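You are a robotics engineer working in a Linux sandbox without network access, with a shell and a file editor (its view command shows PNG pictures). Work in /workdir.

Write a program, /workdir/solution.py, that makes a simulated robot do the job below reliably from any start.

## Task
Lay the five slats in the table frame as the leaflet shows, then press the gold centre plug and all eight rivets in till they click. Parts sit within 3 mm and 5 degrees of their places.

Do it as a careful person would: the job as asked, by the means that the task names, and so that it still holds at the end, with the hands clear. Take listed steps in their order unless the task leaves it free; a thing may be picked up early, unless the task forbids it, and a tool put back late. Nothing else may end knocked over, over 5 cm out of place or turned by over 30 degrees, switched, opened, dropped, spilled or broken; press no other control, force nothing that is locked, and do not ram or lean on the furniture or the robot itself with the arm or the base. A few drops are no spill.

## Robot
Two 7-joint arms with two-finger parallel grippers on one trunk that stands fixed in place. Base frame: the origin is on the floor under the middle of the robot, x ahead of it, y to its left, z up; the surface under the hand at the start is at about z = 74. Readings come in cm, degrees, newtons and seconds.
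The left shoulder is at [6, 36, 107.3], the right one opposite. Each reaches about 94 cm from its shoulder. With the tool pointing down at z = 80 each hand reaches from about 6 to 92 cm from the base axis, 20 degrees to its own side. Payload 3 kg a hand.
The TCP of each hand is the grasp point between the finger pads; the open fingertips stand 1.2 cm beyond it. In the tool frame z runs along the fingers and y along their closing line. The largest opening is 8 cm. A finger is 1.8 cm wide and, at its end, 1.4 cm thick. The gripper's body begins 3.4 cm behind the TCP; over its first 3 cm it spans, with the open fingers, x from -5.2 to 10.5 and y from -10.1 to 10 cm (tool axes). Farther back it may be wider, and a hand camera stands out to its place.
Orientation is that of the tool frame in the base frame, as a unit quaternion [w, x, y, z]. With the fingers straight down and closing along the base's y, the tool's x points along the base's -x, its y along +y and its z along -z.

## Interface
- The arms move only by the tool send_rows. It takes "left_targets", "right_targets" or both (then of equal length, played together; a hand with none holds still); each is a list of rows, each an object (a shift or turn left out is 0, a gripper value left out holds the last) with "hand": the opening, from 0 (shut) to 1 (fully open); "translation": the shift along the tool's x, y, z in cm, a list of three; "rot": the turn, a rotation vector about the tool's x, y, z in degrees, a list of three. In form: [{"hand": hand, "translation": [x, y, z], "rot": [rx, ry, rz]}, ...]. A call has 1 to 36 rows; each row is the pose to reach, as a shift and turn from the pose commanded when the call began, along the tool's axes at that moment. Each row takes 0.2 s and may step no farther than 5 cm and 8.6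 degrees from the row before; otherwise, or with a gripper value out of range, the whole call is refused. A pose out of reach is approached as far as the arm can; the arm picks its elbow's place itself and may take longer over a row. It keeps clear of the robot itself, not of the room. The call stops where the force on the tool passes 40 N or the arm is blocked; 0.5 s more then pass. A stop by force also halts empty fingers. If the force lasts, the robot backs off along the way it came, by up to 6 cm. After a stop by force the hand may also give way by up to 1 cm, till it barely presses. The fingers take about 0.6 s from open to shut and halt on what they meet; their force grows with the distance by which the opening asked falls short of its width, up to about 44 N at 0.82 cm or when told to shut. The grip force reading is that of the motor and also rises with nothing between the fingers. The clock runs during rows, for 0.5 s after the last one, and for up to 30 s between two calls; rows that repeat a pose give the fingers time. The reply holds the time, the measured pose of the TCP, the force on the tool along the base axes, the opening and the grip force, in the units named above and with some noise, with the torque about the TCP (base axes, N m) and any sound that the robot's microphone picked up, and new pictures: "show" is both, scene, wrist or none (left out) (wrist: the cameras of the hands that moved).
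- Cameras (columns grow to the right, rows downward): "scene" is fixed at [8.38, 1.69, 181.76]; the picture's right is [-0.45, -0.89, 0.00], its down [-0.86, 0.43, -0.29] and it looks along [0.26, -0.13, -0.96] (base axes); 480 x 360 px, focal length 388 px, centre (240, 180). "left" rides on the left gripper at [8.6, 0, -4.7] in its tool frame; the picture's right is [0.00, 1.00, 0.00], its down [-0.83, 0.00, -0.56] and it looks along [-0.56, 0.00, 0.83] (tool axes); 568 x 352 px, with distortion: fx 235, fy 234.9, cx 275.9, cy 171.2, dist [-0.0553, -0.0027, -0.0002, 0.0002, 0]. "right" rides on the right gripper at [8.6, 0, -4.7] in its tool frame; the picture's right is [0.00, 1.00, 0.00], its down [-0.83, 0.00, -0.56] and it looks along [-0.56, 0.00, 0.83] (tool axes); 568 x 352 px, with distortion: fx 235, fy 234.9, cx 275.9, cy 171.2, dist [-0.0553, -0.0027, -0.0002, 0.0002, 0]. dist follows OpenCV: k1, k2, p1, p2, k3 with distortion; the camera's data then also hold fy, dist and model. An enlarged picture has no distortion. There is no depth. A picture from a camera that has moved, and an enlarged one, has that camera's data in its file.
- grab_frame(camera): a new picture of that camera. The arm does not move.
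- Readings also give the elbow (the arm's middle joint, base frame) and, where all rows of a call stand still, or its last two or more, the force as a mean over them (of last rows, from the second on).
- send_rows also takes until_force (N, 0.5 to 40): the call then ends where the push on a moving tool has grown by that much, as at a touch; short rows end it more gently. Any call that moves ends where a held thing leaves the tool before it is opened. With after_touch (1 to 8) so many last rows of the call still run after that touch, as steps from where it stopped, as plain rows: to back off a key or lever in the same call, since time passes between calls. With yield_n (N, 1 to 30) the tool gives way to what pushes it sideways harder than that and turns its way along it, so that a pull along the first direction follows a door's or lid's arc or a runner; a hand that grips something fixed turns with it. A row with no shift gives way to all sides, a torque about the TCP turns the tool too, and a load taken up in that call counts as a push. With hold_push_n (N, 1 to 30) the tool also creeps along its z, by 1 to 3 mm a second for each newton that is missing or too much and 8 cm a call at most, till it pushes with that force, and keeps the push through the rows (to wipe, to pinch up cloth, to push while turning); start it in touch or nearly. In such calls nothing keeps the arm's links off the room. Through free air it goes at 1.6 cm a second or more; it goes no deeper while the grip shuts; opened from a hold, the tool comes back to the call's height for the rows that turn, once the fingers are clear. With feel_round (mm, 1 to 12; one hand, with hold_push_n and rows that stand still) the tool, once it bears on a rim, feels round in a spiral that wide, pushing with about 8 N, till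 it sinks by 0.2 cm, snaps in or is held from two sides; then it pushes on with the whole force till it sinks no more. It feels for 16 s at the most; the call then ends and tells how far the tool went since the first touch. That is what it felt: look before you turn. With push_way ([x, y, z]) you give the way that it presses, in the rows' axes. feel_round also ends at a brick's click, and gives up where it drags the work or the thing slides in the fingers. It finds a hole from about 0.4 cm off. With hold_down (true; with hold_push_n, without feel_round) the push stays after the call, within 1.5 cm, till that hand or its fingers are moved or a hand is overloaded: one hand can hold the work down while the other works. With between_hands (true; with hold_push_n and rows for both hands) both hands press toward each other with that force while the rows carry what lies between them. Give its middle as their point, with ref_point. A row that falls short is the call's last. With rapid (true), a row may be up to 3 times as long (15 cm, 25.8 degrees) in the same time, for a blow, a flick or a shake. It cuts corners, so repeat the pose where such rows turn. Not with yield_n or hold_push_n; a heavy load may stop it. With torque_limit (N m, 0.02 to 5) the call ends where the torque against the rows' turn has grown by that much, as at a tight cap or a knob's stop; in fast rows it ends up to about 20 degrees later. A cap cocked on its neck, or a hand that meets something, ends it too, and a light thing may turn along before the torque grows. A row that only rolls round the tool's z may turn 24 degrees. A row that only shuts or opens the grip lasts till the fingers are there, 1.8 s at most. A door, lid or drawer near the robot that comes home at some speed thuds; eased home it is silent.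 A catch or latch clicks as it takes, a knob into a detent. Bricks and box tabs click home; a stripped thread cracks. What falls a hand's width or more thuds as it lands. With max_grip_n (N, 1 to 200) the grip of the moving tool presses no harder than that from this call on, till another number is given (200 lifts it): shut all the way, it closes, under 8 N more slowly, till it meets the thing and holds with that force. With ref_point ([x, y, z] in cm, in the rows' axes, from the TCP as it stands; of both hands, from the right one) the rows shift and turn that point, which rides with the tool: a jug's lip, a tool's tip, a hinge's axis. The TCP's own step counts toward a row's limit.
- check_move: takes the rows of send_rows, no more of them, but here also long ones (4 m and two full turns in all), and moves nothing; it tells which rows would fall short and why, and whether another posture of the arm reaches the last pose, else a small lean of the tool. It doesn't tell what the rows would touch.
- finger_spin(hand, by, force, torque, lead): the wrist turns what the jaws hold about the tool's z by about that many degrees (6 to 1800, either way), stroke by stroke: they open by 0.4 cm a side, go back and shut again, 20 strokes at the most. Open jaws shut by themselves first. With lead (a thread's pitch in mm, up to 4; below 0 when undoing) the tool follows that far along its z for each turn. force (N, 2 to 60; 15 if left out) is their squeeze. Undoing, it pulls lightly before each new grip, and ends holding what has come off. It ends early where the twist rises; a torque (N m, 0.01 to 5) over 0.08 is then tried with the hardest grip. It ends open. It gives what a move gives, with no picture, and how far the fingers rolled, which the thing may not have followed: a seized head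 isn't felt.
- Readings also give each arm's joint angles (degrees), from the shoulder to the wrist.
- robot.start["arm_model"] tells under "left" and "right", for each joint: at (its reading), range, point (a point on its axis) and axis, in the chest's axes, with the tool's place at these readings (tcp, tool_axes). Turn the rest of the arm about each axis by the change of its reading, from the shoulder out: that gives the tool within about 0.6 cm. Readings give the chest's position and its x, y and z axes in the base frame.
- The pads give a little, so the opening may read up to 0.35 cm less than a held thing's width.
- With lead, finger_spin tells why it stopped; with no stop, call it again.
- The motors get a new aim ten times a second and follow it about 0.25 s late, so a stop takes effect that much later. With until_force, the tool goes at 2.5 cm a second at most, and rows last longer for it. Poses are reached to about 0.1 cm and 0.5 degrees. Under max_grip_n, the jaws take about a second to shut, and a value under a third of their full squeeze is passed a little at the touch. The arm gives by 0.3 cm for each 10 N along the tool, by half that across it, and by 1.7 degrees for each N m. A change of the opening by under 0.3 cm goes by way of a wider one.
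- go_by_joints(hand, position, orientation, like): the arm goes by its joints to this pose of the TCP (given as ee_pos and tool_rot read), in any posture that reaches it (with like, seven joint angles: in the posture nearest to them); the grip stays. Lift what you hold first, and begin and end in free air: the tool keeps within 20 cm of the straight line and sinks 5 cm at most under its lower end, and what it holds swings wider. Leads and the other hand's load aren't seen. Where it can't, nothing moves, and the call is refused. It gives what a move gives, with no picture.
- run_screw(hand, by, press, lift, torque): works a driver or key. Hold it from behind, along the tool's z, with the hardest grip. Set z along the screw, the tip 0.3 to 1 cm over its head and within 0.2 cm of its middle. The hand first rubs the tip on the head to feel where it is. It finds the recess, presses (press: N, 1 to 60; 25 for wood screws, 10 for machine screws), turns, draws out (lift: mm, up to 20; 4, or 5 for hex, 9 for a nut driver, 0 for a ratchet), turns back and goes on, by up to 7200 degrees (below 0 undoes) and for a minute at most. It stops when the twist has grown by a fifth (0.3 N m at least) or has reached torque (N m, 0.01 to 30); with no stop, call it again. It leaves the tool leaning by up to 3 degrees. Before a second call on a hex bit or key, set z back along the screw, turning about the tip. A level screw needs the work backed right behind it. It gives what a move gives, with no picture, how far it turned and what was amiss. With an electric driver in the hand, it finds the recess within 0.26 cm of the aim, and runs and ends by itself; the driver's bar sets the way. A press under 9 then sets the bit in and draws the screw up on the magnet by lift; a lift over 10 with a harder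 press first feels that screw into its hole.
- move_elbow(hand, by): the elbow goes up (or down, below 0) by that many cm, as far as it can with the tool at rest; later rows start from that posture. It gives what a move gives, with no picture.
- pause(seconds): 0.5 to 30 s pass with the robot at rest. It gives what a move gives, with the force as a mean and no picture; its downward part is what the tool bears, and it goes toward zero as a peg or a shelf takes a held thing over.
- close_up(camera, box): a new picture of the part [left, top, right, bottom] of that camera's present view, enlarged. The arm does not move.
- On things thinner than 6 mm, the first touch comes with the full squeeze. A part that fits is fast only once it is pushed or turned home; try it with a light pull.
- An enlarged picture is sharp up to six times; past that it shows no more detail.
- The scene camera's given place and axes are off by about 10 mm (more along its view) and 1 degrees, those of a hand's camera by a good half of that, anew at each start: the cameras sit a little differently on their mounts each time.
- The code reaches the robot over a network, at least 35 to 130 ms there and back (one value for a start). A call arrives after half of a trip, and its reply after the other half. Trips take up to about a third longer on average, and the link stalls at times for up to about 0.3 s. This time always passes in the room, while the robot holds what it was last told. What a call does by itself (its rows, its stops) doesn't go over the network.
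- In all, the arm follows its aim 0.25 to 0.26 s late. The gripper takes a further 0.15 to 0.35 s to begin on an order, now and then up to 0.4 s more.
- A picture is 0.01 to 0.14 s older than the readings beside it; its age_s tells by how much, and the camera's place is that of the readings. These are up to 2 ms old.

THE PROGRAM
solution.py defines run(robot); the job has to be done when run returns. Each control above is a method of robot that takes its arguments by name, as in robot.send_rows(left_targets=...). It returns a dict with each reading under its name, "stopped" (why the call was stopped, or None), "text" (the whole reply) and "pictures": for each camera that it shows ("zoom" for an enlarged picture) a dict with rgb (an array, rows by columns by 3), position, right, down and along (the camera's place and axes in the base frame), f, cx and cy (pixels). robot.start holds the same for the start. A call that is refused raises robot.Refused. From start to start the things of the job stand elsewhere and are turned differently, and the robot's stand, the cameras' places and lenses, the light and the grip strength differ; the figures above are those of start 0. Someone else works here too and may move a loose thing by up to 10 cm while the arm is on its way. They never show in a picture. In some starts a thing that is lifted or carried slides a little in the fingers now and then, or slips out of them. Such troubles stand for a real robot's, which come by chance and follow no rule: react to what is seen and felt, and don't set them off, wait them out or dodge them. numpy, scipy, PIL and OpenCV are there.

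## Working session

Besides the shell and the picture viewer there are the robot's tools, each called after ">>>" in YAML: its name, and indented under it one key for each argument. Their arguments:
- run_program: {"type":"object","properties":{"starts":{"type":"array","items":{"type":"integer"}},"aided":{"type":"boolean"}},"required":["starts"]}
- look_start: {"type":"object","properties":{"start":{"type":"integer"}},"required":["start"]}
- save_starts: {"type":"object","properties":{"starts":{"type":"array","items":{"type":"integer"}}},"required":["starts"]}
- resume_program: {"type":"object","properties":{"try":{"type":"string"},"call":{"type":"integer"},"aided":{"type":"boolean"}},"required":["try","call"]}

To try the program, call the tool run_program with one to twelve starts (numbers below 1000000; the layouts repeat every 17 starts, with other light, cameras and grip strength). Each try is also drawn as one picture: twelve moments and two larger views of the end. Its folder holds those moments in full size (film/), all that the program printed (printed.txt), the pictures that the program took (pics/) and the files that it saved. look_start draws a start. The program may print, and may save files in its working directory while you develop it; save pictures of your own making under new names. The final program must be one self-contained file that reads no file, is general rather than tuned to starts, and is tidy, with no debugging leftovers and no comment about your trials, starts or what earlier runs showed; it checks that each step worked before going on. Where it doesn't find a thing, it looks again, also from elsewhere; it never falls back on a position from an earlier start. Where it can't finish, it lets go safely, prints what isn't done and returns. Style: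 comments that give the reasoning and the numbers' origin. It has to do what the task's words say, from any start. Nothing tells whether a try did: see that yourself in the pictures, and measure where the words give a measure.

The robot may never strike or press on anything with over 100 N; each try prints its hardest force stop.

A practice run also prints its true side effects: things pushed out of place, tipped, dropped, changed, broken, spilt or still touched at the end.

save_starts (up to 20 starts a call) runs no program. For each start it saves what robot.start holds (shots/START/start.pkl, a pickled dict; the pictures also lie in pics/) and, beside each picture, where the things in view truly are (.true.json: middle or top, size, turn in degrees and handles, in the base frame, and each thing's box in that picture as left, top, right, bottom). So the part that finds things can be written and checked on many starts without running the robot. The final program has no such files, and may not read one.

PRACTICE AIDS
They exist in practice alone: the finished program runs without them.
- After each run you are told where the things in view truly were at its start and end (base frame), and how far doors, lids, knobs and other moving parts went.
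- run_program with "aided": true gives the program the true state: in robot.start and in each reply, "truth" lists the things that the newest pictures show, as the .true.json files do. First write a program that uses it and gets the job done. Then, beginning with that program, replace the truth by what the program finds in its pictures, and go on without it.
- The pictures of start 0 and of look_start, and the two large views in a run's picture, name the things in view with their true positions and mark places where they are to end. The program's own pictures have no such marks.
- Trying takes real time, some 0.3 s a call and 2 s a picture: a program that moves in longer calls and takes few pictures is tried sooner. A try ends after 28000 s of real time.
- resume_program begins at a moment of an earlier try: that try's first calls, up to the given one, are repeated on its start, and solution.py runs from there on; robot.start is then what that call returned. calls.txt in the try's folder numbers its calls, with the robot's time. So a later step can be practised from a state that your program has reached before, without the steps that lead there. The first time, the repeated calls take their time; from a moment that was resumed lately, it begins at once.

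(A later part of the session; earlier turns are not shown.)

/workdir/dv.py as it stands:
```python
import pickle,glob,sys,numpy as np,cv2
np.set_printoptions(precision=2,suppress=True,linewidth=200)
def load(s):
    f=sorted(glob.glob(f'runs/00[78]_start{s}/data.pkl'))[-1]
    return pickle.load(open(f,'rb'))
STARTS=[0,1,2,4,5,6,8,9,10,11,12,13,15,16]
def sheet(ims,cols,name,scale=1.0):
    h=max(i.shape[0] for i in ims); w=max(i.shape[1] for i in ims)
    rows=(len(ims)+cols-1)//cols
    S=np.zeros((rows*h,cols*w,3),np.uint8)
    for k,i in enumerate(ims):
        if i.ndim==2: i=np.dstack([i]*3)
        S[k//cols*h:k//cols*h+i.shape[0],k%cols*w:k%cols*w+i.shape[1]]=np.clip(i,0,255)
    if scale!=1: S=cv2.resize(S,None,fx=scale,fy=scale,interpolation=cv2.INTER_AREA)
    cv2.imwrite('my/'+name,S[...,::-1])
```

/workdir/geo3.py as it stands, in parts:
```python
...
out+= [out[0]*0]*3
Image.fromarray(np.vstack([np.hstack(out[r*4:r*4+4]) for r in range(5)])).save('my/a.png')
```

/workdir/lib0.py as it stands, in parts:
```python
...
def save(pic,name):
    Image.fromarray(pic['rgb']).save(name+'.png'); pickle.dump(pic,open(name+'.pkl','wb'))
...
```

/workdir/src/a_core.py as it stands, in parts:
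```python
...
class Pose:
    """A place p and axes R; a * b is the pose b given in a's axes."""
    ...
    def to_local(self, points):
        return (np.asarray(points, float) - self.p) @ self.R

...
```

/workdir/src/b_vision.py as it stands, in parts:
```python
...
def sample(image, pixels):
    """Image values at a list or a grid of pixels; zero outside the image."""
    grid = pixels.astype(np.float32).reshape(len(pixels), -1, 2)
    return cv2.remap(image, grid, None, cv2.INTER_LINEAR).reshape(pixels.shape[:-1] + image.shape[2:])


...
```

```bash
cd /workdir && cat src/b_vision.py src/c_things.py
```

```text
# ---------------------------------------------------------------- pictures

def box(low, high):
    """The eight corners of a box."""
    return np.array(np.meshgrid(*zip(low, high)), float).reshape(3, -1).T


def around(point, reach):
    return box(point - np.multiply(reach, 1.0), point + np.multiply(reach, 1.0))


def circle(radius, z, middle=(0, 0), count=36):
    a = np.linspace(0, 2 * np.pi, count, endpoint=False)
    return np.c_[middle[0] + radius * np.cos(a), middle[1] + radius * np.sin(a), np.full(count, z)]


def finger_solids(gap):
    """Both fingers in the tool frame: each a straight tip and a link slanting out."""
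    tip = box([-0.9, gap / 2, -FINGER_TIP], [0.9, gap / 2 + 1.4, FINGER_TIP])
    link = np.r_[box([-1.0, gap / 2 + 0.9, -1.4], [1.0, gap / 2 + 1.8, -0.7]),
                 box([-1.2, gap / 2 + 1.2, -6.0], [1.2, gap / 2 + 5.5, -3.4])]
    return [solid * [1, side, 1] for solid in (tip, link) for side in (1, -1)]


# Colour mixes that are high on one material and low on what lies round it.
DARK = (-1 / 3, -1 / 3, -1 / 3)
PALE = (1 / 3, 1 / 3, 1 / 3)
WOOD = (1.0, 0.0, -1.0)
BROWN = (1.0, -1.0, 0.0)
GOLD = (0.0, 1.0, -2.0)


class View:
    """One undistorted picture of a hand camera and the pose it was taken from."""

    def __init__(self, arm, picture):
        # The picture's axes come with one digit more than the tool's reading.
        self.arm, self.tool = arm, Pose(arm.pose.p, camera_axes(picture) @ arm.given_mount.R.T)
        self.f = float(picture["f"])
        self.centre = np.array([picture["cx"], picture["cy"]]) - 0.5  # pixels' middles
        self.rgb = picture["rgb"] * arm.white_balance
        self.blurs = {}
        self.free = np.ones(self.rgb.shape[:2], np.uint8)
        for solid in finger_solids(arm.gap):
            self.hide(self.tool.to_base(solid))

    @property
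    def camera(self):
        return self.tool * self.arm.mount

    def blurred(self, blur):
        if blur not in self.blurs:
            self.blurs[blur] = cv2.GaussianBlur(self.rgb, (0, 0), blur)
        return self.blurs[blur]

    def project(self, points, camera=None):
        seen = (camera or self.camera).to_local(points)
        return self.centre + self.f * seen[..., :2] / np.maximum(seen[..., 2:], 0.5)

    def scale(self, point):
        """Pixels to the cm at this point."""
        return self.f / np.maximum(self.camera.to_local(point)[..., 2], 0.5)

    def hide(self, points):
        """Marks what a convex thing covers as telling nothing."""
        hull = cv2.convexHull(self.project(points).astype(np.int32))
        cv2.fillConvexPoly(self.free, hull, 0)
        cv2.polylines(self.free, [hull], True, 0, 5)

    def sees(self, pixels):
        return sample(self.free, pixels) > 0


def sample(image, pixels):
    """Image values at a list or a grid of pixels; zero outside the image."""
    grid = pixels.astype(np.float32).reshape(len(pixels), -1, 2)
    return cv2.remap(image, grid, None, cv2.INTER_LINEAR).reshape(pixels.shape[:-1] + image.shape[2:])


def ground_grid(low, high, z, cell):
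    """Points of a level plane: rows along x, columns along y."""
    x, y = np.meshgrid(np.arange(low[0], high[0], cell), np.arange(low[1], high[1], cell),
                       indexing="ij")
    return np.dstack([x, y, np.full(x.shape, z)])


# ---------------------------------------------------------------- fitting shapes to edges

class Shape:
    """A convex piece of a thing, with the colour mix that is higher inside it.

    Solid pieces merge into one silhouette; the others are marks such as holes.
    """

    def __init__(self, mix, corners, solid=True, spacing=0.15):
        self.mix, self.corners, self.solid, self.spacing = mix, corners, solid, spacing


def outline(view, pose, shapes):
    """Points on the shapes' outlines as this view shows them.

    Returns the points in the thing's own axes, the outward direction of each
    in the picture, and the number of the shape that it belongs to.
    """
    hulls, found = [], []
    for shape in shapes:
        pixels = view.project(pose.to_base(shape.corners)).astype(np.float32)
        order = cv2.convexHull(pixels, returnPoints=False)[:, 0]
        hulls.append(pixels[order])
        loop = np.r_[order, order[0]]
        way = np.r_[0, np.cumsum(np.linalg.norm(np.diff(shape.corners[loop], axis=0), axis=1))]
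        count = max(12, int(way[-1] / shape.spacing))
        at = (np.arange(count) + 0.5) * way[-1] / count
        points = np.column_stack([np.interp(at, way, c) for c in shape.corners[loop].T])
        along = unit(np.diff(pixels[loop], axis=0))[np.searchsorted(way, at) - 1]
        found.append((points, along[:, ::-1] * [1, -1]))
    cover = np.zeros(view.free.shape, np.uint8)
    for shape, hull in zip(shapes, hulls):
        if shape.solid:
            cv2.fillConvexPoly(cover, np.round(hull * 16).astype(np.int32), 1, shift=4)
    result = []
    for number, (points, outward) in enumerate(found):
        pixels = view.project(pose.to_base(points))
        keep = view.sees(pixels + 2 * outward) & view.sees(pixels - 2 * outward)
        if shapes[number].solid:
            keep &= sample(cover, pixels + 2.5 * outward) == 0
        result.append((points[keep], outward[keep], np.full(keep.sum(), number)))
    return [np.concatenate(column) for column in zip(*result)]


class Edges:
    """For each outline point, the edge that the picture has within reach of it."""

    def __init__(self, view, pose, shapes, reach):
        self.view = view
        self.points, self.outward, self.shape = outline(view, pose, shapes)
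        self.pixels = view.project(pose.to_base(self.points))
        self.scale = view.scale(pose.to_base(self.points))
        self.found = np.zeros(len(self.points), bool)
        if not len(self.points):
            return
        span = max(reach * float(np.median(self.scale)), 2.0)
        blur = 0.7 * 1.5 ** max(0, round(math.log(span / 6, 1.5)))  # an eighth of the span
        stride = blur / 2
        steps = np.arange(-math.ceil(span / stride) - 1, math.ceil(span / stride) + 2) * stride
        lines = self.pixels[:, None] + steps[:, None] * self.outward[:, None]
        colours = sample(view.blurred(blur), lines)
        mixes = np.array([shape.mix for shape in shapes])[self.shape]
        fall = -np.gradient(np.einsum("nsc,nc->ns", colours, mixes), stride, axis=1)
        fall *= ndimage.minimum_filter1d(view.sees(lines), 3, axis=1)
        peak = (fall[:, 1:-1] > fall[:, :-2]) & (fall[:, 1:-1] >= fall[:, 2:])
        nearness = np.exp(-(steps[1:-1] / span) ** 2)
        rows, best = np.arange(len(fall)), (peak * fall[:, 1:-1] * nearness).argmax(1) + 1
        before, top, after = (fall[rows, best + k] for k in (-1, 0, 1))
        bend = np.minimum(before - 2 * top + after, -1e-6)
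        offset = steps[best] + stride * np.clip((before - after) / (2 * bend), -1, 1)
        self.pixels = self.pixels + offset[:, None] * self.outward
        # The step across the edge, as a share of the brightness there; the lens
        # adds about a pixel of blur. Grain alone stays under 0.1.
        contrast = top * 2.5 * math.hypot(blur, 1.0) / (colours[rows, best].mean(1) + 10)
        self.found = peak[rows, best - 1] & (contrast > 0.12)

    def misses(self, pose, camera=None):
        """How far, in cm, each found edge lies from the outline at this pose."""
        pixels = self.view.project(pose.to_base(self.points), camera)
        return (((pixels - self.pixels) * self.outward).sum(1) / self.scale)[self.found]


def solve(misses, leeway, offset, reach):
    """The change of the unknowns that makes the misses small, heedless of strays.

    leeway is how far each unknown may plausibly be from its first guess, and
    offset how far it has gone from there already.
    """
    size = np.asarray(leeway, float)
    first = misses(0 * size)
    slopes = np.column_stack([(misses(row) - first) * 1e3 for row in np.diag(size) * 1e-3])
    gone = np.divide(offset, size, out=np.zeros(len(size)), where=size > 0)
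    step, noise = np.zeros(len(size)), reach
    for _ in range(8):
        left = first + slopes @ step
        # Neighbouring points share their errors, so ten count as one.
        weights = 0.1 / noise**2 / (1 + (left / noise) ** 2) ** 2
        step = -np.linalg.solve(slopes.T * weights @ slopes + np.eye(len(size)),
                                slopes.T * weights @ first + gone)
        noise = max(0.7 * noise, reach / 4)
    return step * size


def reaches(first, last=0.1):
    """Search distances, narrowing from the first guess's error to the fit's own."""
    return np.geomspace(first, last, max(3, int(2 + 2 * math.log2(first / last))))


class Fit:
    """A thing's pose fitted to its edges in some views, and how well they agree."""

    def __init__(self, views, pose, shapes, leeway, reach):
        offset = np.zeros(6)
        for distance in reaches(reach):
            edges = [Edges(view, pose, shapes, distance) for view in views]
            step = solve(lambda x: np.concatenate([e.misses(pose.nudged(x)) for e in edges]),
                         leeway, offset, distance)
            pose, offset = pose.nudged(step), offset + step
        self.pose = pose
        hits = []
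        for e in edges:
            hit = e.found.copy()
            hit[e.found] = np.abs(e.misses(pose)) < np.maximum(0.05, 0.8 / e.scale[e.found])
            hits.append(hit)
        self.hits = np.concatenate(hits)
        self.points = np.concatenate([e.points for e in edges])
        self.shape = np.concatenate([e.shape for e in edges])
        self.edges = edges

    def share(self, which=slice(None)):
        """The share of the outline, or of some of its points, that lies on an edge."""
        return self.hits[which].sum() / max(len(self.hits[which]), 10)


# ---------------------------------------------------------------- the things of the job
# All sizes were measured in calibrated pictures. Heights count from the top of
# the frame's rails; x runs along the slats as they lie in the frame.

BOARD_Z, TABLE_Z = -3.4, -4.5
BOARD_COLOUR = np.array([0.86, 1.0, 0.88])
FRAME_RADIUS, RING_Z = 15.0, 0.5
RAIL_X, SEAT_PITCH = 5.2, 5.5
RAILS = [Shape(BROWN, box([x - 1.1, -12.9, 0], [x + 1.1, 12.9, 0]), spacing=0.5)
         for x in (-RAIL_X, RAIL_X)] + [Shape(BROWN, box([-5, -1.6, 0], [5, 1.6, 0]), spacing=0.5)]
RING = Shape(BROWN, circle(FRAME_RADIUS, RING_Z, count=144), False, 0.5)
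SPACERS = [box([x - 1.1, y - 0.7, 0], [x + 1.1, y + 0.7, 0.6])
           for x in (-RAIL_X, RAIL_X) for y in SEAT_PITCH * np.array([-1.5, -0.5, 0.5, 1.5])]
RAIL_HOLES = [Shape(DARK, circle(0.77, 0), False, 0.2)] + [
    Shape(DARK, circle(0.353, 0, (x, seat * SEAT_PITCH)), False, 0.2)
    for x in (-RAIL_X, RAIL_X) for seat in (-2, -1, 1, 2)]


def calibrate(arm, views, frame):
    """Fits the camera's place on the hand and the frame's pose together."""
    leeway, offset = [2, 2, 1, 0, 0, 5] + [1] * 6, np.zeros(12)
    for reach in reaches(2.0):
        shapes = RAILS + [RING] + (RAIL_HOLES if reach < 0.5 else [])
        edges = [Edges(view, frame, shapes, reach) for view in views]
        step = solve(lambda x: np.concatenate([
            e.misses(frame.nudged(x[:6]), e.view.tool * arm.mount.nudged(x[6:])) for e in edges
        ]), leeway, offset, reach)
        frame, arm.mount, offset = frame.nudged(step[:6]), arm.mount.nudged(step[6:]), offset + step
    return frame


class SlatKind:
    """A slat: origin in the middle of its top face, the curved ends toward +y."""
    width, thickness = 4.0, 1.4

    def __init__(self, name, seat):
        self.name, self.seat = name, seat
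        y = np.linspace(-2, 2, 9)
        x = np.sqrt(14.1**2 - (y + seat * SEAT_PITCH) ** 2)  # the ends lie on one circle
        self.top = np.c_[np.r_[x, -x[::-1]], np.r_[y, y[::-1]], np.zeros(18)]
        self.corners = np.r_[self.top, self.top - self.thickness * UP]
        self.holes = [(0, 0.81)] if seat == 0 else [(-RAIL_X, 0.39), (RAIL_X, 0.39)]
        self.solids = [self.corners]
        self.shapes = [Shape(WOOD, self.top, spacing=0.3)] + [
            Shape(DARK, circle(radius, 0, (x, 0)), False, 0.1) for x, radius in self.holes]


def rounded_cylinder(radius, flat_end, round_end, rounding):
    way, a = np.sign(round_end - flat_end), np.linspace(0, np.pi / 2, 4)
    return np.concatenate([circle(radius, flat_end)] + [
        circle(radius - rounding * (1 - c), round_end - way * rounding * (1 - s))
        for c, s in zip(np.cos(a), np.sin(a))])


class PinKind:
    """A rivet or the plug: origin in its head, the stem toward -z."""
    top, underside, tip = 0.5, -0.4, -2.5

    def __init__(self, name, mix, head_radius, stem_radius, hole_radius):
        self.name = name
        self.width, self.stem_radius, self.hole_radius = 2 * head_radius, stem_radius, hole_radius
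        self.solids = [rounded_cylinder(head_radius, self.underside, self.top, 0.22),
                       rounded_cylinder(stem_radius, 0.0, self.tip, 0.12)]
        self.corners = np.concatenate(self.solids)
        self.shapes = [Shape(mix, self.solids[0], spacing=0.1),
                       Shape(DARK, self.solids[1], spacing=0.1)]


LONG, MIDDLING, SHORT = SLATS = [SlatKind(name + " slat", seat) for seat, name
                                 in enumerate(("long", "middling", "short"))]
PLUG = PinKind("plug", GOLD, 1.39, 0.69, 0.81)
RIVET = PinKind("rivet", DARK, 0.7, 0.29, 0.39)

# The three wooden holders that are fixed on the board, about the board's middle.
HOLDERS = [box([-half, y - 1.5, BOARD_Z], [half, y + 1.5, -1.1])
           for half, y in ((9, 40.5), (9, -34.5), (1.5, -40))]

# The leaflet is a tent card; its origin is the middle of its footprint.
LEAFLET = np.array([[x, y, z] for x, z in ((-9.65, 0), (0, 26.5), (9.65, 0)) for y in (-21, 21)])


class Part:
    def __init__(self, kind, pose, quality=1.0):
        self.kind, self.pose, self.quality = kind, pose, quality
        self.failures = 0

    @property
    def corners(self):
        return self.pose.to_base(self.kind.corners)
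```

```bash
cd /workdir && cat src/d_find.py src/e_plan.py
```

```text
# ---------------------------------------------------------------- finding things

def ramp(values, low, high):
    return np.clip((values - low) / (high - low), 0, 1).astype(np.float32)


def disc(radius):
    size = 2 * int(radius) + 1
    return cv2.getStructuringElement(cv2.MORPH_ELLIPSE, (size, size))


def woodness(view):
    """Red less blue, over the brightness: teak has 0.5 to 1, all else under 0.3."""
    rgb = view.blurred(0.7)
    return ramp((rgb[..., 0] - rgb[..., 2]) / (rgb.mean(2) + 5), 0.25, 0.5)


def goldness(view):
    """The lack of blue against green: about 0.8 on the plug, 0.5 on teak."""
    rgb = view.blurred(0.7)
    return ramp((rgb[..., 1] - rgb[..., 2]) / (rgb[..., 1] + 10), 0.45, 0.65)


def blackness(view, scale):
    """Small colourless patches that are darker, or less green, than what is round them.

    A head's top can shine as bright as the board, but it is never green, while
    a shadow on the board always is.
    """
    rgb = view.blurred(0.7)
    light = rgb.mean(2) + 1
    green = cv2.GaussianBlur((rgb[..., 1] - rgb[..., 0]) / (light + 10), (0, 0), 0.7)
    window = np.ones((2 * int(1.5 * scale) + 1,) * 2)
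    darker = 1 - light / cv2.morphologyEx(light, cv2.MORPH_CLOSE, window)
    greyer = cv2.morphologyEx(np.maximum(green, 0), cv2.MORPH_CLOSE, window) - np.maximum(green, 0)
    return (np.maximum(ramp(darker, 0.15, 0.5), ramp(greyer, 0.04, 0.1) * ramp(darker, 0, 0.05))
            * (1 - ramp(green, 0.05, 0.13)) * (1 - woodness(view)))


def seen_at(views, images, points):
    """Each view's image at the points, and whether the view sees them."""
    pixels = [view.project(points) for view in views]
    return (np.array([sample(image, at) for image, at in zip(images, pixels)]),
            np.array([view.sees(at) for view, at in zip(views, pixels)]))


def mean_seen(values, seen, least=1):
    count = seen.sum(0)
    return ((values * seen).sum(0) / np.maximum(count, 1) * (count >= least)).astype(np.float32)


def stencil(polygons, yaw, half, cell):
    """Convex outlines, turned by yaw and filled in on a square grid round the origin."""
    middle = int(half / cell)
    image = np.zeros((2 * middle + 1,) * 2, np.float32)
    for polygon in polygons:
        corners = (polygon @ turn(yaw * UP).T)[:, 1::-1] / cell + middle
        cv2.fillConvexPoly(image, cv2.convexHull(np.round(16 * corners).astype(np.int32)), 1, shift=4)
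    return image


def best_match(image, grid, templates):
    """The score and pose of the best of the (yaw, template) pairs on a ground grid."""
    best = (-np.inf, None)
    for yaw, template in templates:
        scores = cv2.filter2D(image, -1, template, borderType=cv2.BORDER_CONSTANT)
        at = np.unravel_index(scores.argmax(), scores.shape)
        if scores[at] > best[0]:
            best = (scores[at], Pose(grid[at], turn(yaw * UP)))
    return best


def contrast_template(inside, rim):
    """Scores the mean inside a stencil less the mean of a rim of so many cells round it."""
    outside = cv2.dilate(inside, disc(rim)) - inside
    return inside / inside.sum() - outside / outside.sum()


def find_frame(view, grid, cell):
    """The frame's ring and rails, brown on the green board; None if they aren't there."""
    redness = np.log((view.rgb[..., 0] + 5) / (view.rgb[..., 1] + 5))
    values, seen = seen_at([view], [redness], grid)
    green = np.percentile(values[seen], 5)
    image = ramp(values[0] - green, 0.05, 0.25)
    templates = []
    for yaw in range(-90, 90, 3):
        ring = (stencil([RING.corners], 0, 17, cell)
                - stencil([RING.corners * 0.94], 0, 17, cell))
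        rails = stencil([rail.corners for rail in RAILS], yaw, 17, cell)
        templates.append((yaw, contrast_template(np.maximum(ring, rails), 1.6 / cell)))
    score, pose = best_match(image, grid, templates)
    return pose if score > 0.3 else None  # the frame scores about 0.6


def balance_white(arm, view, frame):
    """Takes out the camera's colour cast by the board's green round the frame."""
    pixels = view.project(frame.to_base(ground_grid((-16, -16), (16, 16), BOARD_Z, 0.5)))
    colours = sample(view.rgb, pixels)[view.sees(pixels)] + 1
    green = colours[:, 1] / colours[:, 0]
    board = np.median(colours[green > np.percentile(green, 80)], axis=0)
    arm.white_balance = (arm.white_balance * BOARD_COLOUR * board[1] / board).astype(np.float32)


def find_leaflet(views, board):
    """The white card behind the board: paler inside its front's border than the table outside."""
    def border(inset):
        side = np.linspace(inset / 28, 0.6, 10)[:, None] * [9.65, 0, 26.5] + [-9.65, 0, 0]
        foot = side[0] + np.linspace(-20, 20, 12)[:, None] * EY
        return np.r_[foot, side + (21 - inset) * EY, side - (21 - inset) * EY]

    # Closing wipes out the print on the card.
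    colours = [np.log(cv2.morphologyEx(view.blurred(0.7), cv2.MORPH_CLOSE, disc(3)) + 1)
               for view in views]
    places = ground_grid((22, -20), (46, 20), TABLE_Z, 0.8).reshape(-1, 1, 3)
    best = (-np.inf, None)
    for yaw in range(-30, 31, 3):
        (inside, seen), (outside, seen_too) = (
            seen_at(views, colours, board.to_base(places + border(inset) @ turn(yaw * UP).T))
            for inset in (0.8, -0.8))
        grey = np.abs(outside[..., 0] - outside[..., 1]) < 0.06
        paler = np.clip(inside.min(-1) - outside.max(-1), -0.2, 0.2) * grey
        scores = mean_seen(paler, seen & seen_too).mean(1)
        if scores.max() > best[0]:
            best = (scores.max(), board * Pose(places[scores.argmax(), 0], turn(yaw * UP)))
    front = [Shape(PALE, LEAFLET[:4], spacing=1.0)]
    return Fit(views, best[1], front, [1, 1, 0, 0, 0, 3], 1.5).pose if best[0] > 0.04 else None


SLAT_LEEWAY = [2, 2, 1.5, 3, 4, 8]


def fit_slat(views, kind, pose, reach, leeway=SLAT_LEEWAY):
    """The slat's pose, and a score from 0 to 1 in which sides, ends and holes count alike."""
    if reach > 0.5:  # from far off the small holes would catch on to the wrong edges
        pose = Fit(views, pose, kind.shapes[:1], leeway, reach).pose
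    fit = Fit(views, pose, kind.shapes, leeway, 0.4)
    piece = np.where(fit.shape > 0, 2, np.abs(fit.points[:, 1]) < 1.99)
    return fit.pose, np.mean([fit.share(piece == number) for number in np.unique(piece)] or [0])


def find_slats(views, grid, cell):
    """The slats that lie in the area of a ground grid, best match first."""
    wood = mean_seen(*seen_at(views, [woodness(view) for view in views], grid))
    templates = {kind: [(yaw, contrast_template(stencil([kind.top], yaw, 16, cell), 1 / cell))
                        for yaw in range(0, 360 if kind.seat else 180, 4)] for kind in SLATS}
    found = []
    for _ in range(8):
        score, rough = max((best_match(wood, grid, templates[kind]) for kind in SLATS),
                           key=lambda match: match[0])
        if score < 0.3:
            break
        # The stencils differ little, so the edges and holes decide which slat it is.
        fits = [(kind, *fit_slat(views, kind, rough.nudged([0, 0, 0, 0, 0, flip]), 1.5))
                for kind in SLATS for flip in ((0, 180) if kind.seat else (0,))]
        kind, pose, quality = max(fits, key=lambda fit: fit[2])
        if quality > 0.5:
            found.append(Part(kind, pose, quality))
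        else:
            pose = rough
        place = np.abs(pose.to_local(grid))
        wood[(place[..., 0] < kind.top[:, 0].max() + 0.5) & (place[..., 1] < 2.3)] = 0
    return found


def directions(count):
    """Directions spread evenly from straight up to somewhat below level."""
    z = np.linspace(1, -0.35, count)
    a = np.arange(count) * np.pi * (3 - math.sqrt(5))
    return np.c_[np.sqrt(1 - z**2) * np.cos(a), np.sqrt(1 - z**2) * np.sin(a), z]


def fit_pin(views, kind, pose, reach, leeway=(1, 1, 1, 25, 25, 0)):
    fit = Fit(views, pose, kind.shapes, leeway, reach)
    return fit.pose, fit.share()


def stem_direction(views, black, kind, head):
    """The pin's axis whose stem, where it shows beside the head, covers most black."""
    axes = directions(300)
    stems = head + axes[:, None] * np.linspace(-0.6, kind.tip, 8)[:, None]
    gain = np.zeros(len(axes))
    for view, image in zip(views, black):
        pixels = view.project(stems)
        out = np.linalg.norm(pixels - view.project(head), axis=2) / view.scale(head)
        shown = np.diff(np.maximum(out, kind.width / 2), axis=1) * view.sees(pixels[:, 1:])
        gain += ((sample(image, pixels[:, 1:]) - 0.6) * shown).sum(1)
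    return axes[gain.argmax()]


def find_pins(views, kind, grid, cell, heights, most=20):
    """Pins of one kind over a ground grid: blobs that all views put in one place."""
    black = [blackness(view, float(np.median(view.scale(grid)))) for view in views]
    heads = [goldness(view) for view in views] if kind is PLUG else black
    blob = contrast_template(stencil([circle(0.4 * kind.width, 0)], 0, 3, cell), 0.9 / cell)
    scores = []
    for height in heights:
        values, seen = seen_at(views, heads, grid + height * UP)
        values = np.array([cv2.filter2D(layer, -1, blob) for layer in values])
        seen = np.array([cv2.erode(layer.astype(np.uint8), disc(0.7 / cell)) for layer in seen])
        # The square root lets a view that shows nothing there weigh heavily.
        scores.append(mean_seen(np.sqrt(np.maximum(values, 0)), seen, least=2) ** 2)
    scores, found = np.array(scores), []
    for _ in range(most):
        level, row, column = np.unravel_index(scores.argmax(), scores.shape)
        if scores[level, row, column] < 0.25:
            break
        head = grid[row, column] + heights[level] * UP
        scores[:, np.linalg.norm((grid - head)[..., :2], axis=2) < kind.width / 2 + 0.5] = 0
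        if mean_seen(*seen_at(views, heads, head[None]))[0] < 0.3:
            continue  # made up of the rays to pins that are found already
        pose, quality = max((fit_pin(views, kind, Pose(head, turn(swing(UP, axis))), 0.5)
                             for axis in (UP, stem_direction(views, black, kind, head))),
                            key=lambda fit: fit[1])
        if quality > 0.62:
            found.append(Part(kind, pose, quality))
            for view, image in zip(views, heads):
                for solid in kind.solids:
                    hull = cv2.convexHull(view.project(pose.to_base(solid * 1.2)).astype(np.int32))
                    cv2.fillConvexPoly(image, hull, 0)
    return found


# ---------------------------------------------------------------- room for the hand

def surface(low, high, spacing):
    """Points over the faces of a box."""
    steps = [np.linspace(a, b, math.ceil((b - a) / spacing) + 1) for a, b in zip(low, high)]
    grid = np.array(np.meshgrid(*steps)).reshape(3, -1).T
    return grid[(np.isclose(grid, low) | np.isclose(grid, high)).any(1)]


# In the tool frame: the gripper's body, the box on its back, the camera, the wrist.
HAND_BODY = np.concatenate([surface([-2.3, -10.1, -6.4], [2.3, 10.1, -3.4], 1.0),
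                            surface([-2.3, -10.1, -11.0], [2.3, 10.1, -7.4], 2.5),
                            surface([-5.2, -5.0, -8.5], [-2.3, 5.0, -4.7], 1.0),
                            surface([2.3, -2.5, -9.0], [9.7, 2.5, -5.0], 1.0),
                            surface([9.7, -2.5, -10.0], [11.3, 2.5, -6.4], 1.0),
                            surface([-4.4, -4.4, -15.0], [4.4, 4.4, -11.0], 2.2),
                            surface([-7.0, -7.0, -28.0], [7.0, 7.0, -15.0], 3.5)])


def hand_points(shut, opened):
    """The hand, with the room its fingers sweep between two openings."""
    outer = opened / 2
    finger = np.concatenate([surface([-0.9, shut / 2, -0.8], [0.9, outer + 1.4, FINGER_TIP], 0.45),
                             surface([-1.1, shut / 2 + 0.6, -2.0], [1.1, outer + 2.7, -0.8], 0.7),
                             surface([-1.2, shut / 2 + 0.6, -3.4], [1.2, outer + 4.5, -2.0], 0.9)])
    return np.concatenate([finger, finger * [1, -1, 1], HAND_BODY])


class Solid:
    """A convex obstacle, grown by a margin."""

    def __init__(self, corners, margin=0.0):
        self.planes = np.unique(ConvexHull(corners).equations.round(4), axis=0)
        self.margin = margin
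        self.low, self.high = corners.min(0) - margin, corners.max(0) + margin


def clearance(points, solids, enough=1.0):
    """The least distance from the points to the solids, as far as it is under enough."""
    least, low, high = enough, points.min(0), points.max(0)
    for solid in solids:
        if (low - solid.high).max() < least and (solid.low - high).max() < least:
            near = points[((points > solid.low - enough) & (points < solid.high + enough)).all(1)]
            if len(near):
                depth = (near @ solid.planes[:, :3].T + solid.planes[:, 3]).max(1).min()
                least = min(least, depth - solid.margin)
    return least


class Bench:
    """What is known of the things on the bench."""

    def __init__(self, frame):
        self.board = frame  # the frame starts out in the board's middle
        self.frame = frame
        self.leaflet = None
        self.loose = []  # parts, in the base frame
        self.fitted = {}  # by their place; their poses are in the frame's axes

    def fitted_parts(self):
        return [Part(part.kind, self.frame * part.pose) for part in self.fitted.values()]

    def solids(self, without=None):
        """All that the hand has to keep off. The wall is 61 cm left of the board's middle."""
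        on_board = [box([-22, -70, TABLE_Z - 5], [70, 70, TABLE_Z]),
                    box([-17, -43, TABLE_Z], [17, 43, BOARD_Z])] + HOLDERS
        solids = [Solid(self.board.to_base(corners)) for corners in on_board]
        solids.append(Solid(self.board.to_base(box([-80, 61, -20], [80, 80, 80])), 1.5))
        solids.append(Solid(self.frame.to_base(np.r_[circle(FRAME_RADIUS, BOARD_Z),
                                                     circle(FRAME_RADIUS, 0.6)])))
        if self.leaflet:
            solids.append(Solid(self.leaflet.to_base(LEAFLET), 1.0))
        else:  # not found yet: keep off the bench behind the board altogether
            solids.append(Solid(self.board.to_base(box([24, -30, TABLE_Z], [45, 30, 22]))))
        for part in self.loose + self.fitted_parts():
            if part is not without:
                solids += [Solid(part.pose.to_base(corners)) for corners in part.kind.solids]
        return solids


class Grip:
    """A way to hold a part: the part's pose in the tool frame, and what speaks against it."""

    def __init__(self, held, opening, cost):
        self.held, self.opening, self.cost = held, opening, cost

    def tool(self, part_pose):
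        return part_pose * self.held.inverse()


def lean_of(tool):
    return angle_between(tool.R[:, 2], -UP)


def slat_grips(kind):
    """Across the slat, near its middle, and only 0.5 cm deep.

    A finger is all but as thick as the gap between two laid slats, so it has
    to stay above the neighbour while the slat is already between the spacers.
    """
    straight = min(kind.top[8, 0] - 1.0, 8.0)  # the fingers have to bear on both long sides
    for flip, pitch, room in itertools.product((0, 180), (0, 12, -12, 24, -24), (1.6, 0.9, 0.5)):
        for shift in np.linspace(-straight, straight, 17):
            axes = tool_axes(flip, pitch)
            lowest = FINGER_TIP * abs(axes[2, 2]) + 0.9 * abs(axes[2, 0])
            tool = Pose([shift, 0, lowest - 0.5 - abs(pitch) / 80], axes)
            yield Grip(tool.inverse(), kind.width + room,
                       abs(shift) / 3 + abs(pitch) / 8 + 0.5 * (1.6 - room))


def pin_grips(pin):
    """By the head; best in the pads' lengthwise groove, the fingertips level with its underside."""
    upright = pin.pose.R[2, 2] > math.cos(math.radians(15))
    level = heading(np.cross(pin.pose.R[2], UP)) - 90  # the spin that has both pads at one height
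    spins = np.arange(0, 360, 15) if upright else level + np.array([0, 180, 12, 192, -12, 168])
    pitches = (0, 8, -8, 16, -16, 24, -24) if upright else np.arange(-180, 180, 5)
    for spin, pitch in itertools.product(spins, pitches):
        axes = tool_axes(spin, pitch)
        tool = pin.pose * Pose(R=axes)
        if lean_of(tool) > 50:
            continue
        for side, depth, room in itertools.product((0, 0.35, -0.35), (0.85, 0.65, 1.05, 1.2), (1.4, 0.7)):
            yield Grip(Pose([side, 0, depth], axes.T), pin.kind.width + room,
                       abs(pitch) / 8 + 3 * abs(side) + 3 * abs(depth - 0.85) + 0.5 * (1.4 - room)
                       + (lean_of(tool) / 30) ** 2 + 5 * abs(tool.R[2, 1]))


def crowding(room):
    """The cost of a clearance; the arm keeps to its aim within about 0.1 cm."""
    return math.inf if room < 0.1 else 0.6 / room - 0.6


def awkwardness(arm, tool):
    """A slight cost for a hand that is far from its easiest yaw and upright."""
    yaw, _ = arm.yaw_and_lean(tool)
    return (wrap(yaw) / 120) ** 2 + (lean_of(tool) / 40) ** 2


def cheapest(options, first_cost, further_cost):
    """The option with the least sum of both costs, and that sum; the second is slow to get."""
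    best, least = None, math.inf
    for cost, option in sorted(((first_cost(o), o) for o in options), key=lambda pair: pair[0]):
        if cost >= least:
            break
        cost += further_cost(option)
        if cost < least:
            best, least = option, cost
    return best, least


def approach_cost(arm, tool, points, solids):
    """What it costs to bring the hand down to this pose; infinite if it can't get there."""
    if not (arm.reaches(tool) and arm.reaches(tool.raised(8))):
        return math.inf
    room = clearance(tool.to_base(points), solids)
    if room >= 0.1:
        room = min([room] + [clearance(tool.raised(h).to_base(points), solids) for h in (1, 4, 8)])
    return crowding(room)
```

```bash
cd /workdir && cat t19.py off.py src/dev_collect.py; ls runs | tail -30; ls my | head -100
```

```text
from off import *
import time
class C:
    def __init__(s,st): s.start=st
def true_parts(s):
    import json
    try: d=load(s); T=d['truth']
    except Exception:
        T={}
        for f in glob.glob(f'shots/{s}/pics/*.true.json'):
            j=json.load(open(f)); j=j if isinstance(j,list) else j.get('things',j)
            for t in j: T[t['name'],round(t['centre'][0]),round(t['centre'][1])]=t
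        T=list(T.values())
    return T
for s in STARTS:
    st=pickle.load(open(f'shots/{s}/start.pkl','rb')); R=Robot(C(st))
    d,arms,V=calibrated(s); F=arms['left'].F; B=Bench(F)
    B.leaflet=find_leaflet([v for v in V if v.tag=='survey' and v.arm.side=='left'],F)
    for t in d['truth']:
        vs=[v for v in V if v.tag=='%s %.1f %.1f'%(t['name'],*t['centre'][:2])]; c=np.array(t['centre'])
        if 'slat' in t['name']:
            kind=[k for k in SLATS if k.name[:4]==t['name'][:4]][0]; p=Pose(c+.7*UP,turn((t['yaw']-90)*UP))
            if t['tilt']: p=fit_slat(vs,kind,p,1)[0]
            B.loose.append(Part(kind,p))
        elif 'rivet' in t['name'] or 'plug' in t['name']:
            kind=RIVET if 'rivet' in t['name'] else PLUG
            p=Pose(c+UP) if not t['tilt'] else min(find_pins(vs,kind,ground_grid(c-3,c+3,74,.15),.15,np.arange(.7,4.3,.3),most=3),key=lambda p:np.linalg.norm(p.pose.p-c)).pose
            B.loose.append(Part(kind,p))
    pickle.dump((F.p,F.R,B.leaflet.p,B.leaflet.R,[(p.kind.name,p.pose.p,p.pose.R) for p in B.loose]),open(f'my/scene{s}.pkl','wb'))
    out=[]
    for part in sorted(B.loose,key=lambda p:(SLATS+[PLUG,RIVET]).index(p.kind)):
        arm=R.left if F.to_local(part.pose.p)[1]>0 else R.right; t0=time.time()
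        solids=B.solids(part); grips=slat_grips(part.kind) if part.kind in SLATS else pin_grips(part)
        g,c=cheapest(grips,lambda g:g.cost+awkwardness(arm,g.tool(part.pose)),lambda g:approach_cost(arm,g.tool(part.pose),hand_points(part.kind.width-.2,g.opening),solids))
        if g is None or c>1.5:
            out.append('%s %s %s t%.1f'%(part.kind.name[:5],F.to_local(part.pose.p).round(1).tolist(),'NONE' if g is None else 'c%.1f held %s pitch %.0f lean %.0f yaw %.0f open %.1f room %.2f'%(c,g.held.p.round(2).tolist(),np.degrees(np.arctan2(-g.held.R[0,2],-g.held.R[2,2])),lean_of(g.tool(part.pose)),arm.yaw_and_lean(g.tool(part.pose))[0],g.opening,clearance(g.tool(part.pose).to_base(hand_points(part.kind.width-.2,g.opening)),solids)),time.time()-t0))
        B.loose.remove(part)
    for o in out: print(s,o)
"""offline harness: fake arms on saved views"""
from dv import *
import glob as _g
src=''.join(open(f).read() for f in sorted(_g.glob('src/[a-f]_*.py')))
exec(compile(src,'src','exec'),globals())
class FakeArm:
    def __init__(s,side,mount):
        s.side=side; s.mount=s.given_mount=mount; s.white_balance=np.ones(3,np.float32); s.sign=1 if side=='left' else -1
def views_of(d):
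    arms={}; out=[]
    for v in d['views']:
        a=arms.setdefault(v['side'],FakeArm(v['side'],Pose(v['mp'],v['mR'])))
        a.pose=Pose(v['p'],v['R']); a.gap=v['gap']
        w=View(a,v['pic']); w.tag=v['tag']; w.truth=v['truth']; out.append(w)
    return arms,out
def truth(d,key): return [t for t in d['truth'] if key in t['name']]
def draw(view,items,k=1,edges=None,mask=False):
    im=np.clip(view.rgb,0,255).astype(np.uint8).copy()
    if mask: im[view.free==0]//=2
    im=cv2.resize(im,None,fx=k,fy=k,interpolation=cv2.INTER_CUBIC)
    for pose,shapes in items:
        P,N,S=outline(view,pose,shapes); u=(view.project(pose.to_base(P))+.5)*k-.5
        for a in u: cv2.circle(im,(int(round(a[0])),int(round(a[1]))),0,(0,255,255),-1)
    if edges is not None:
        for a in (edges.pixels[edges.found]+.5)*k-.5: cv2.circle(im,(int(round(a[0])),int(round(a[1]))),0,(255,0,0),-1)
    return im
def calibrated(s):
    cal=pickle.load(open('my/cal.pkl','rb')); d=load(s); arms,V=views_of(d)
    for side,a in arms.items():
        c=cal[s,side]; a.mount=Pose(*c[:2]); a.F=Pose(*c[2:])
        v=[v for v in V if v.arm is a and v.tag=='cal'][0]
        G=a.F.to_base(ground_grid([-10,-10],[10,10],BOARD_Z,.5)); u=v.project(G); px=sample(v.rgb,u)[v.sees(u)]
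        g=px[:,1]/(px[:,0]+1); m=np.median(px[g>np.percentile(g,70)],0); a.white_balance=(np.array([.86,1,.88])*m[1]/m).astype(np.float32)
    for v in V: v.rgb=v.rgb*v.arm.white_balance
    return d,arms,V
import pickle,sys
sys.stdout=open('log.txt','w',buffering=1)
np.set_printoptions(precision=2,suppress=True,linewidth=200)
class View:
    def __init__(s,arm,pic): s.d=dict(pic=pic,side=arm.side,p=arm.pose.p,R=arm.pose.R,mp=arm.mount.p,mR=arm.mount.R,gap=arm.gap)
def box(c,h): return np.array(c)+np.array([[a,b,d] for a in(-1,1) for b in(-1,1) for d in(-1,1)])*h
def run(controls):
    robot=Robot(controls); out=[]; T={}
    def note(r):
        for t in r.get('truth') or []: T[(t['name'],round(t['centre'][0]),round(t['centre'][1]))]=t
    note(controls.start)
    cu=controls.close_up
    last={}
    def close_up(**k):
        r=cu(**k); last['t']=r.get('truth'); note(r); return r
    controls.close_up=close_up
    def shot(arm,tag,pts):
        v=arm.picture(pts); v.d['tag']=tag; v.d['truth']=last['t']; out.append(v.d)
        print(tag,arm.side,'el',arm.reading('elbow'),arm.reading('joint angles'))
    def go(arm,pose,**k):
        s=arm.move(pose,rest=2,**k)
        if s: print('STOP',s)
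        e=np.linalg.norm(arm.pose.p-pose.p)
        if e>0.2: print('err',e)
    F=np.array([t for t in T.values() if 'frame' in t['name']][0]['centre']); F[2]=78.5
    def park(a): go(a,Pose([50,a.sign*36,104],DOWN))
    park(robot.right)
    L=robot.left
    go(L,Pose([50,12,112],tool_axes(0,15))); shot(L,'over',box([55,0,76],[40,50,0]))
    for arm in robot.arms:
        n=0
        for yaw,tilts,d in [(0,(20,10,0),24),(55,(5,-5),22),(0,(-20,-10),21),(-55,(5,-5),22)]:
            for t in tilts:
                pose=arm.aimed_at(F,tool_axes(yaw,t),d)
                if arm.reaches(pose):
                    go(arm,pose); shot(arm,'cal',box(F,[6.5,12.5,0])); break
            else: print('no cal view',yaw)
        s=arm.sign
        for dx,dy in [(-2,27),(-2,44),(10,36)]:
            for t in (20,25,15,10,0,-10):
                pose=arm.aimed_at(F+[dx,s*dy,-3.5],tool_axes(0,t),38)
                if arm.reaches(pose):
                    go(arm,pose); shot(arm,'survey',box(F+[4,s*38,-3],[27,25,0])); break
            else: print('no survey view')
        things=[t for t in T.values() if ('rivet' in t['name'] or 'plug' in t['name'] or 'slat' in t['name']) and (t['centre'][1]-F[1])*s>0]
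        for t in things:
            c=np.array(t['centre']); slat='slat' in t['name']
            az=heading(c-arm.shoulder)
            for k,yaws in enumerate([(s*45,s*30,-s*45,s*20),(0,az,-s*15)]):
                ok=False
                for tilt in (0,10,20,30):
                    for yaw in yaws:
                        ax=turn(az*UP)@turn(tilt*EY)@turn((yaw-az)*UP)@DOWN
                        pose=arm.aimed_at(c,ax,26 if slat else 17)
                        if arm.reaches(pose) and pose.p[1]-F[1]<49.5: ok=True;break
                    if ok:break
                if not ok: print('no view',t['name'],c); continue
                go(arm,pose); shot(arm,'%s %.1f %.1f'%(t['name'],c[0],c[1]),box(c,[15,6,0] if slat else [4,4,1.5]))
        park(arm)
    pickle.dump(dict(views=out,truth=list(T.values()),start={k:v for k,v in controls.start.items() if k!='pictures'}),open('data.pkl','wb'))
002_start15
003_start15
004_start15
005_start15
006_start1
006_start9
007_start0
007_start13
007_start5
007_start9
008_start1
008_start10
008_start11
008_start12
008_start15
008_start16
008_start2
008_start4
008_start6
008_start8
a.png
b.png
cal.pkl
scene0.pkl
scene1.pkl
scene10.pkl
scene11.pkl
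scene12.pkl
scene13.pkl
scene15.pkl
scene16.pkl
scene2.pkl
scene4.pkl
scene5.pkl
scene6.pkl
scene8.pkl
scene9.pkl
scenes0.png
scenes1.png
x003.npy
```

View /workdir/start0/pics/000_scene.png

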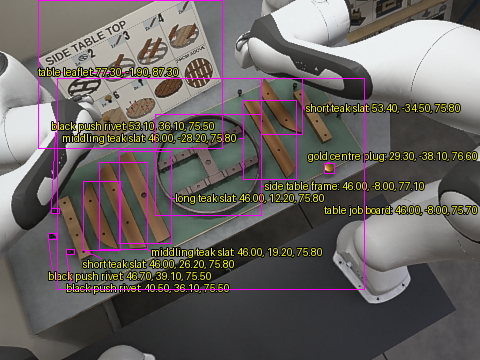

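View /workdir/start0/pics/000_left.png

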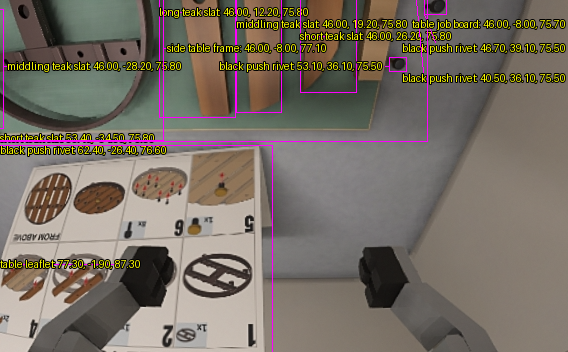

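```bash
cd /workdir && cat > t20.py <<'E'
from off import *
from PIL import Image
import json
j=json.load(open('start0/pics/000_right.json')); print(j)
ims=[]
for f in ['shots/2/pics/000_right.png','shots/5/pics/000_left.png']:
    j=json.load(open(f.replace('.png','.json'))); im=np.array(Image.open(f).convert('RGB'))
    R=np.array([[0,1,0],[-.83,0,-.56],[-.56,0,.83]]).T; R=Rotation.from_matrix(R).as_matrix(); cam=Pose([8.6,0,-4.7],R)
    k=50; y,z=np.meshgrid(np.arange(2,12,1/k),np.arange(-6,2.5,1/k)); P=np.dstack([np.full(y.shape,0.9),y,z])
    c=cam.to_local(P); u=c[...,:2]/c[...,2:]; r2=(u**2).sum(-1,keepdims=True); u=u*(1+j['dist'][0]*r2+j['dist'][1]*r2**2)
    px=u*j['f']+[j['cx']-.5,j['cy']-.5]; o=np.clip(sample(im,px).astype(float)*1.6,0,255).astype(np.uint8)
    o[::k]=(255,0,0); o[:,::k]=(255,0,0); o[6*k]=(0,255,0); o[:,2*k]=(0,255,0)
    ims.append(o)
Image.fromarray(np.hstack(ims)).save('my/a.png')
E
python3 t20.py; ls runs/007_start0 runs/007_start0/film
```

```text
{'position': [43.65, -30.41, 110.76], 'right': [-0.0003, 1.0, 0.0016], 'down': [0.8271, -0.0007, 0.5621], 'along': [0.5621, 0.0016, -0.8271], 'f': 235.0, 'cx': 275.9, 'cy': 171.2, 'fy': 234.9, 'dist': [-0.0553, -0.0027, -0.0002, 0.0002, 0], 'model': 'radial', 'age_s': 0.049}
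runs/007_start0:
calls.txt
data.pkl
film
film.png
pics
printed.txt
solution.py

runs/007_start0/film:
00_0s.png
01_12s.png
02_26s.png
03_36s.png
04_46s.png
05_57s.png
06_63s.png
07_75s.png
08_86s.png
09_97s.png
10_110s.png
11_124s.png
```

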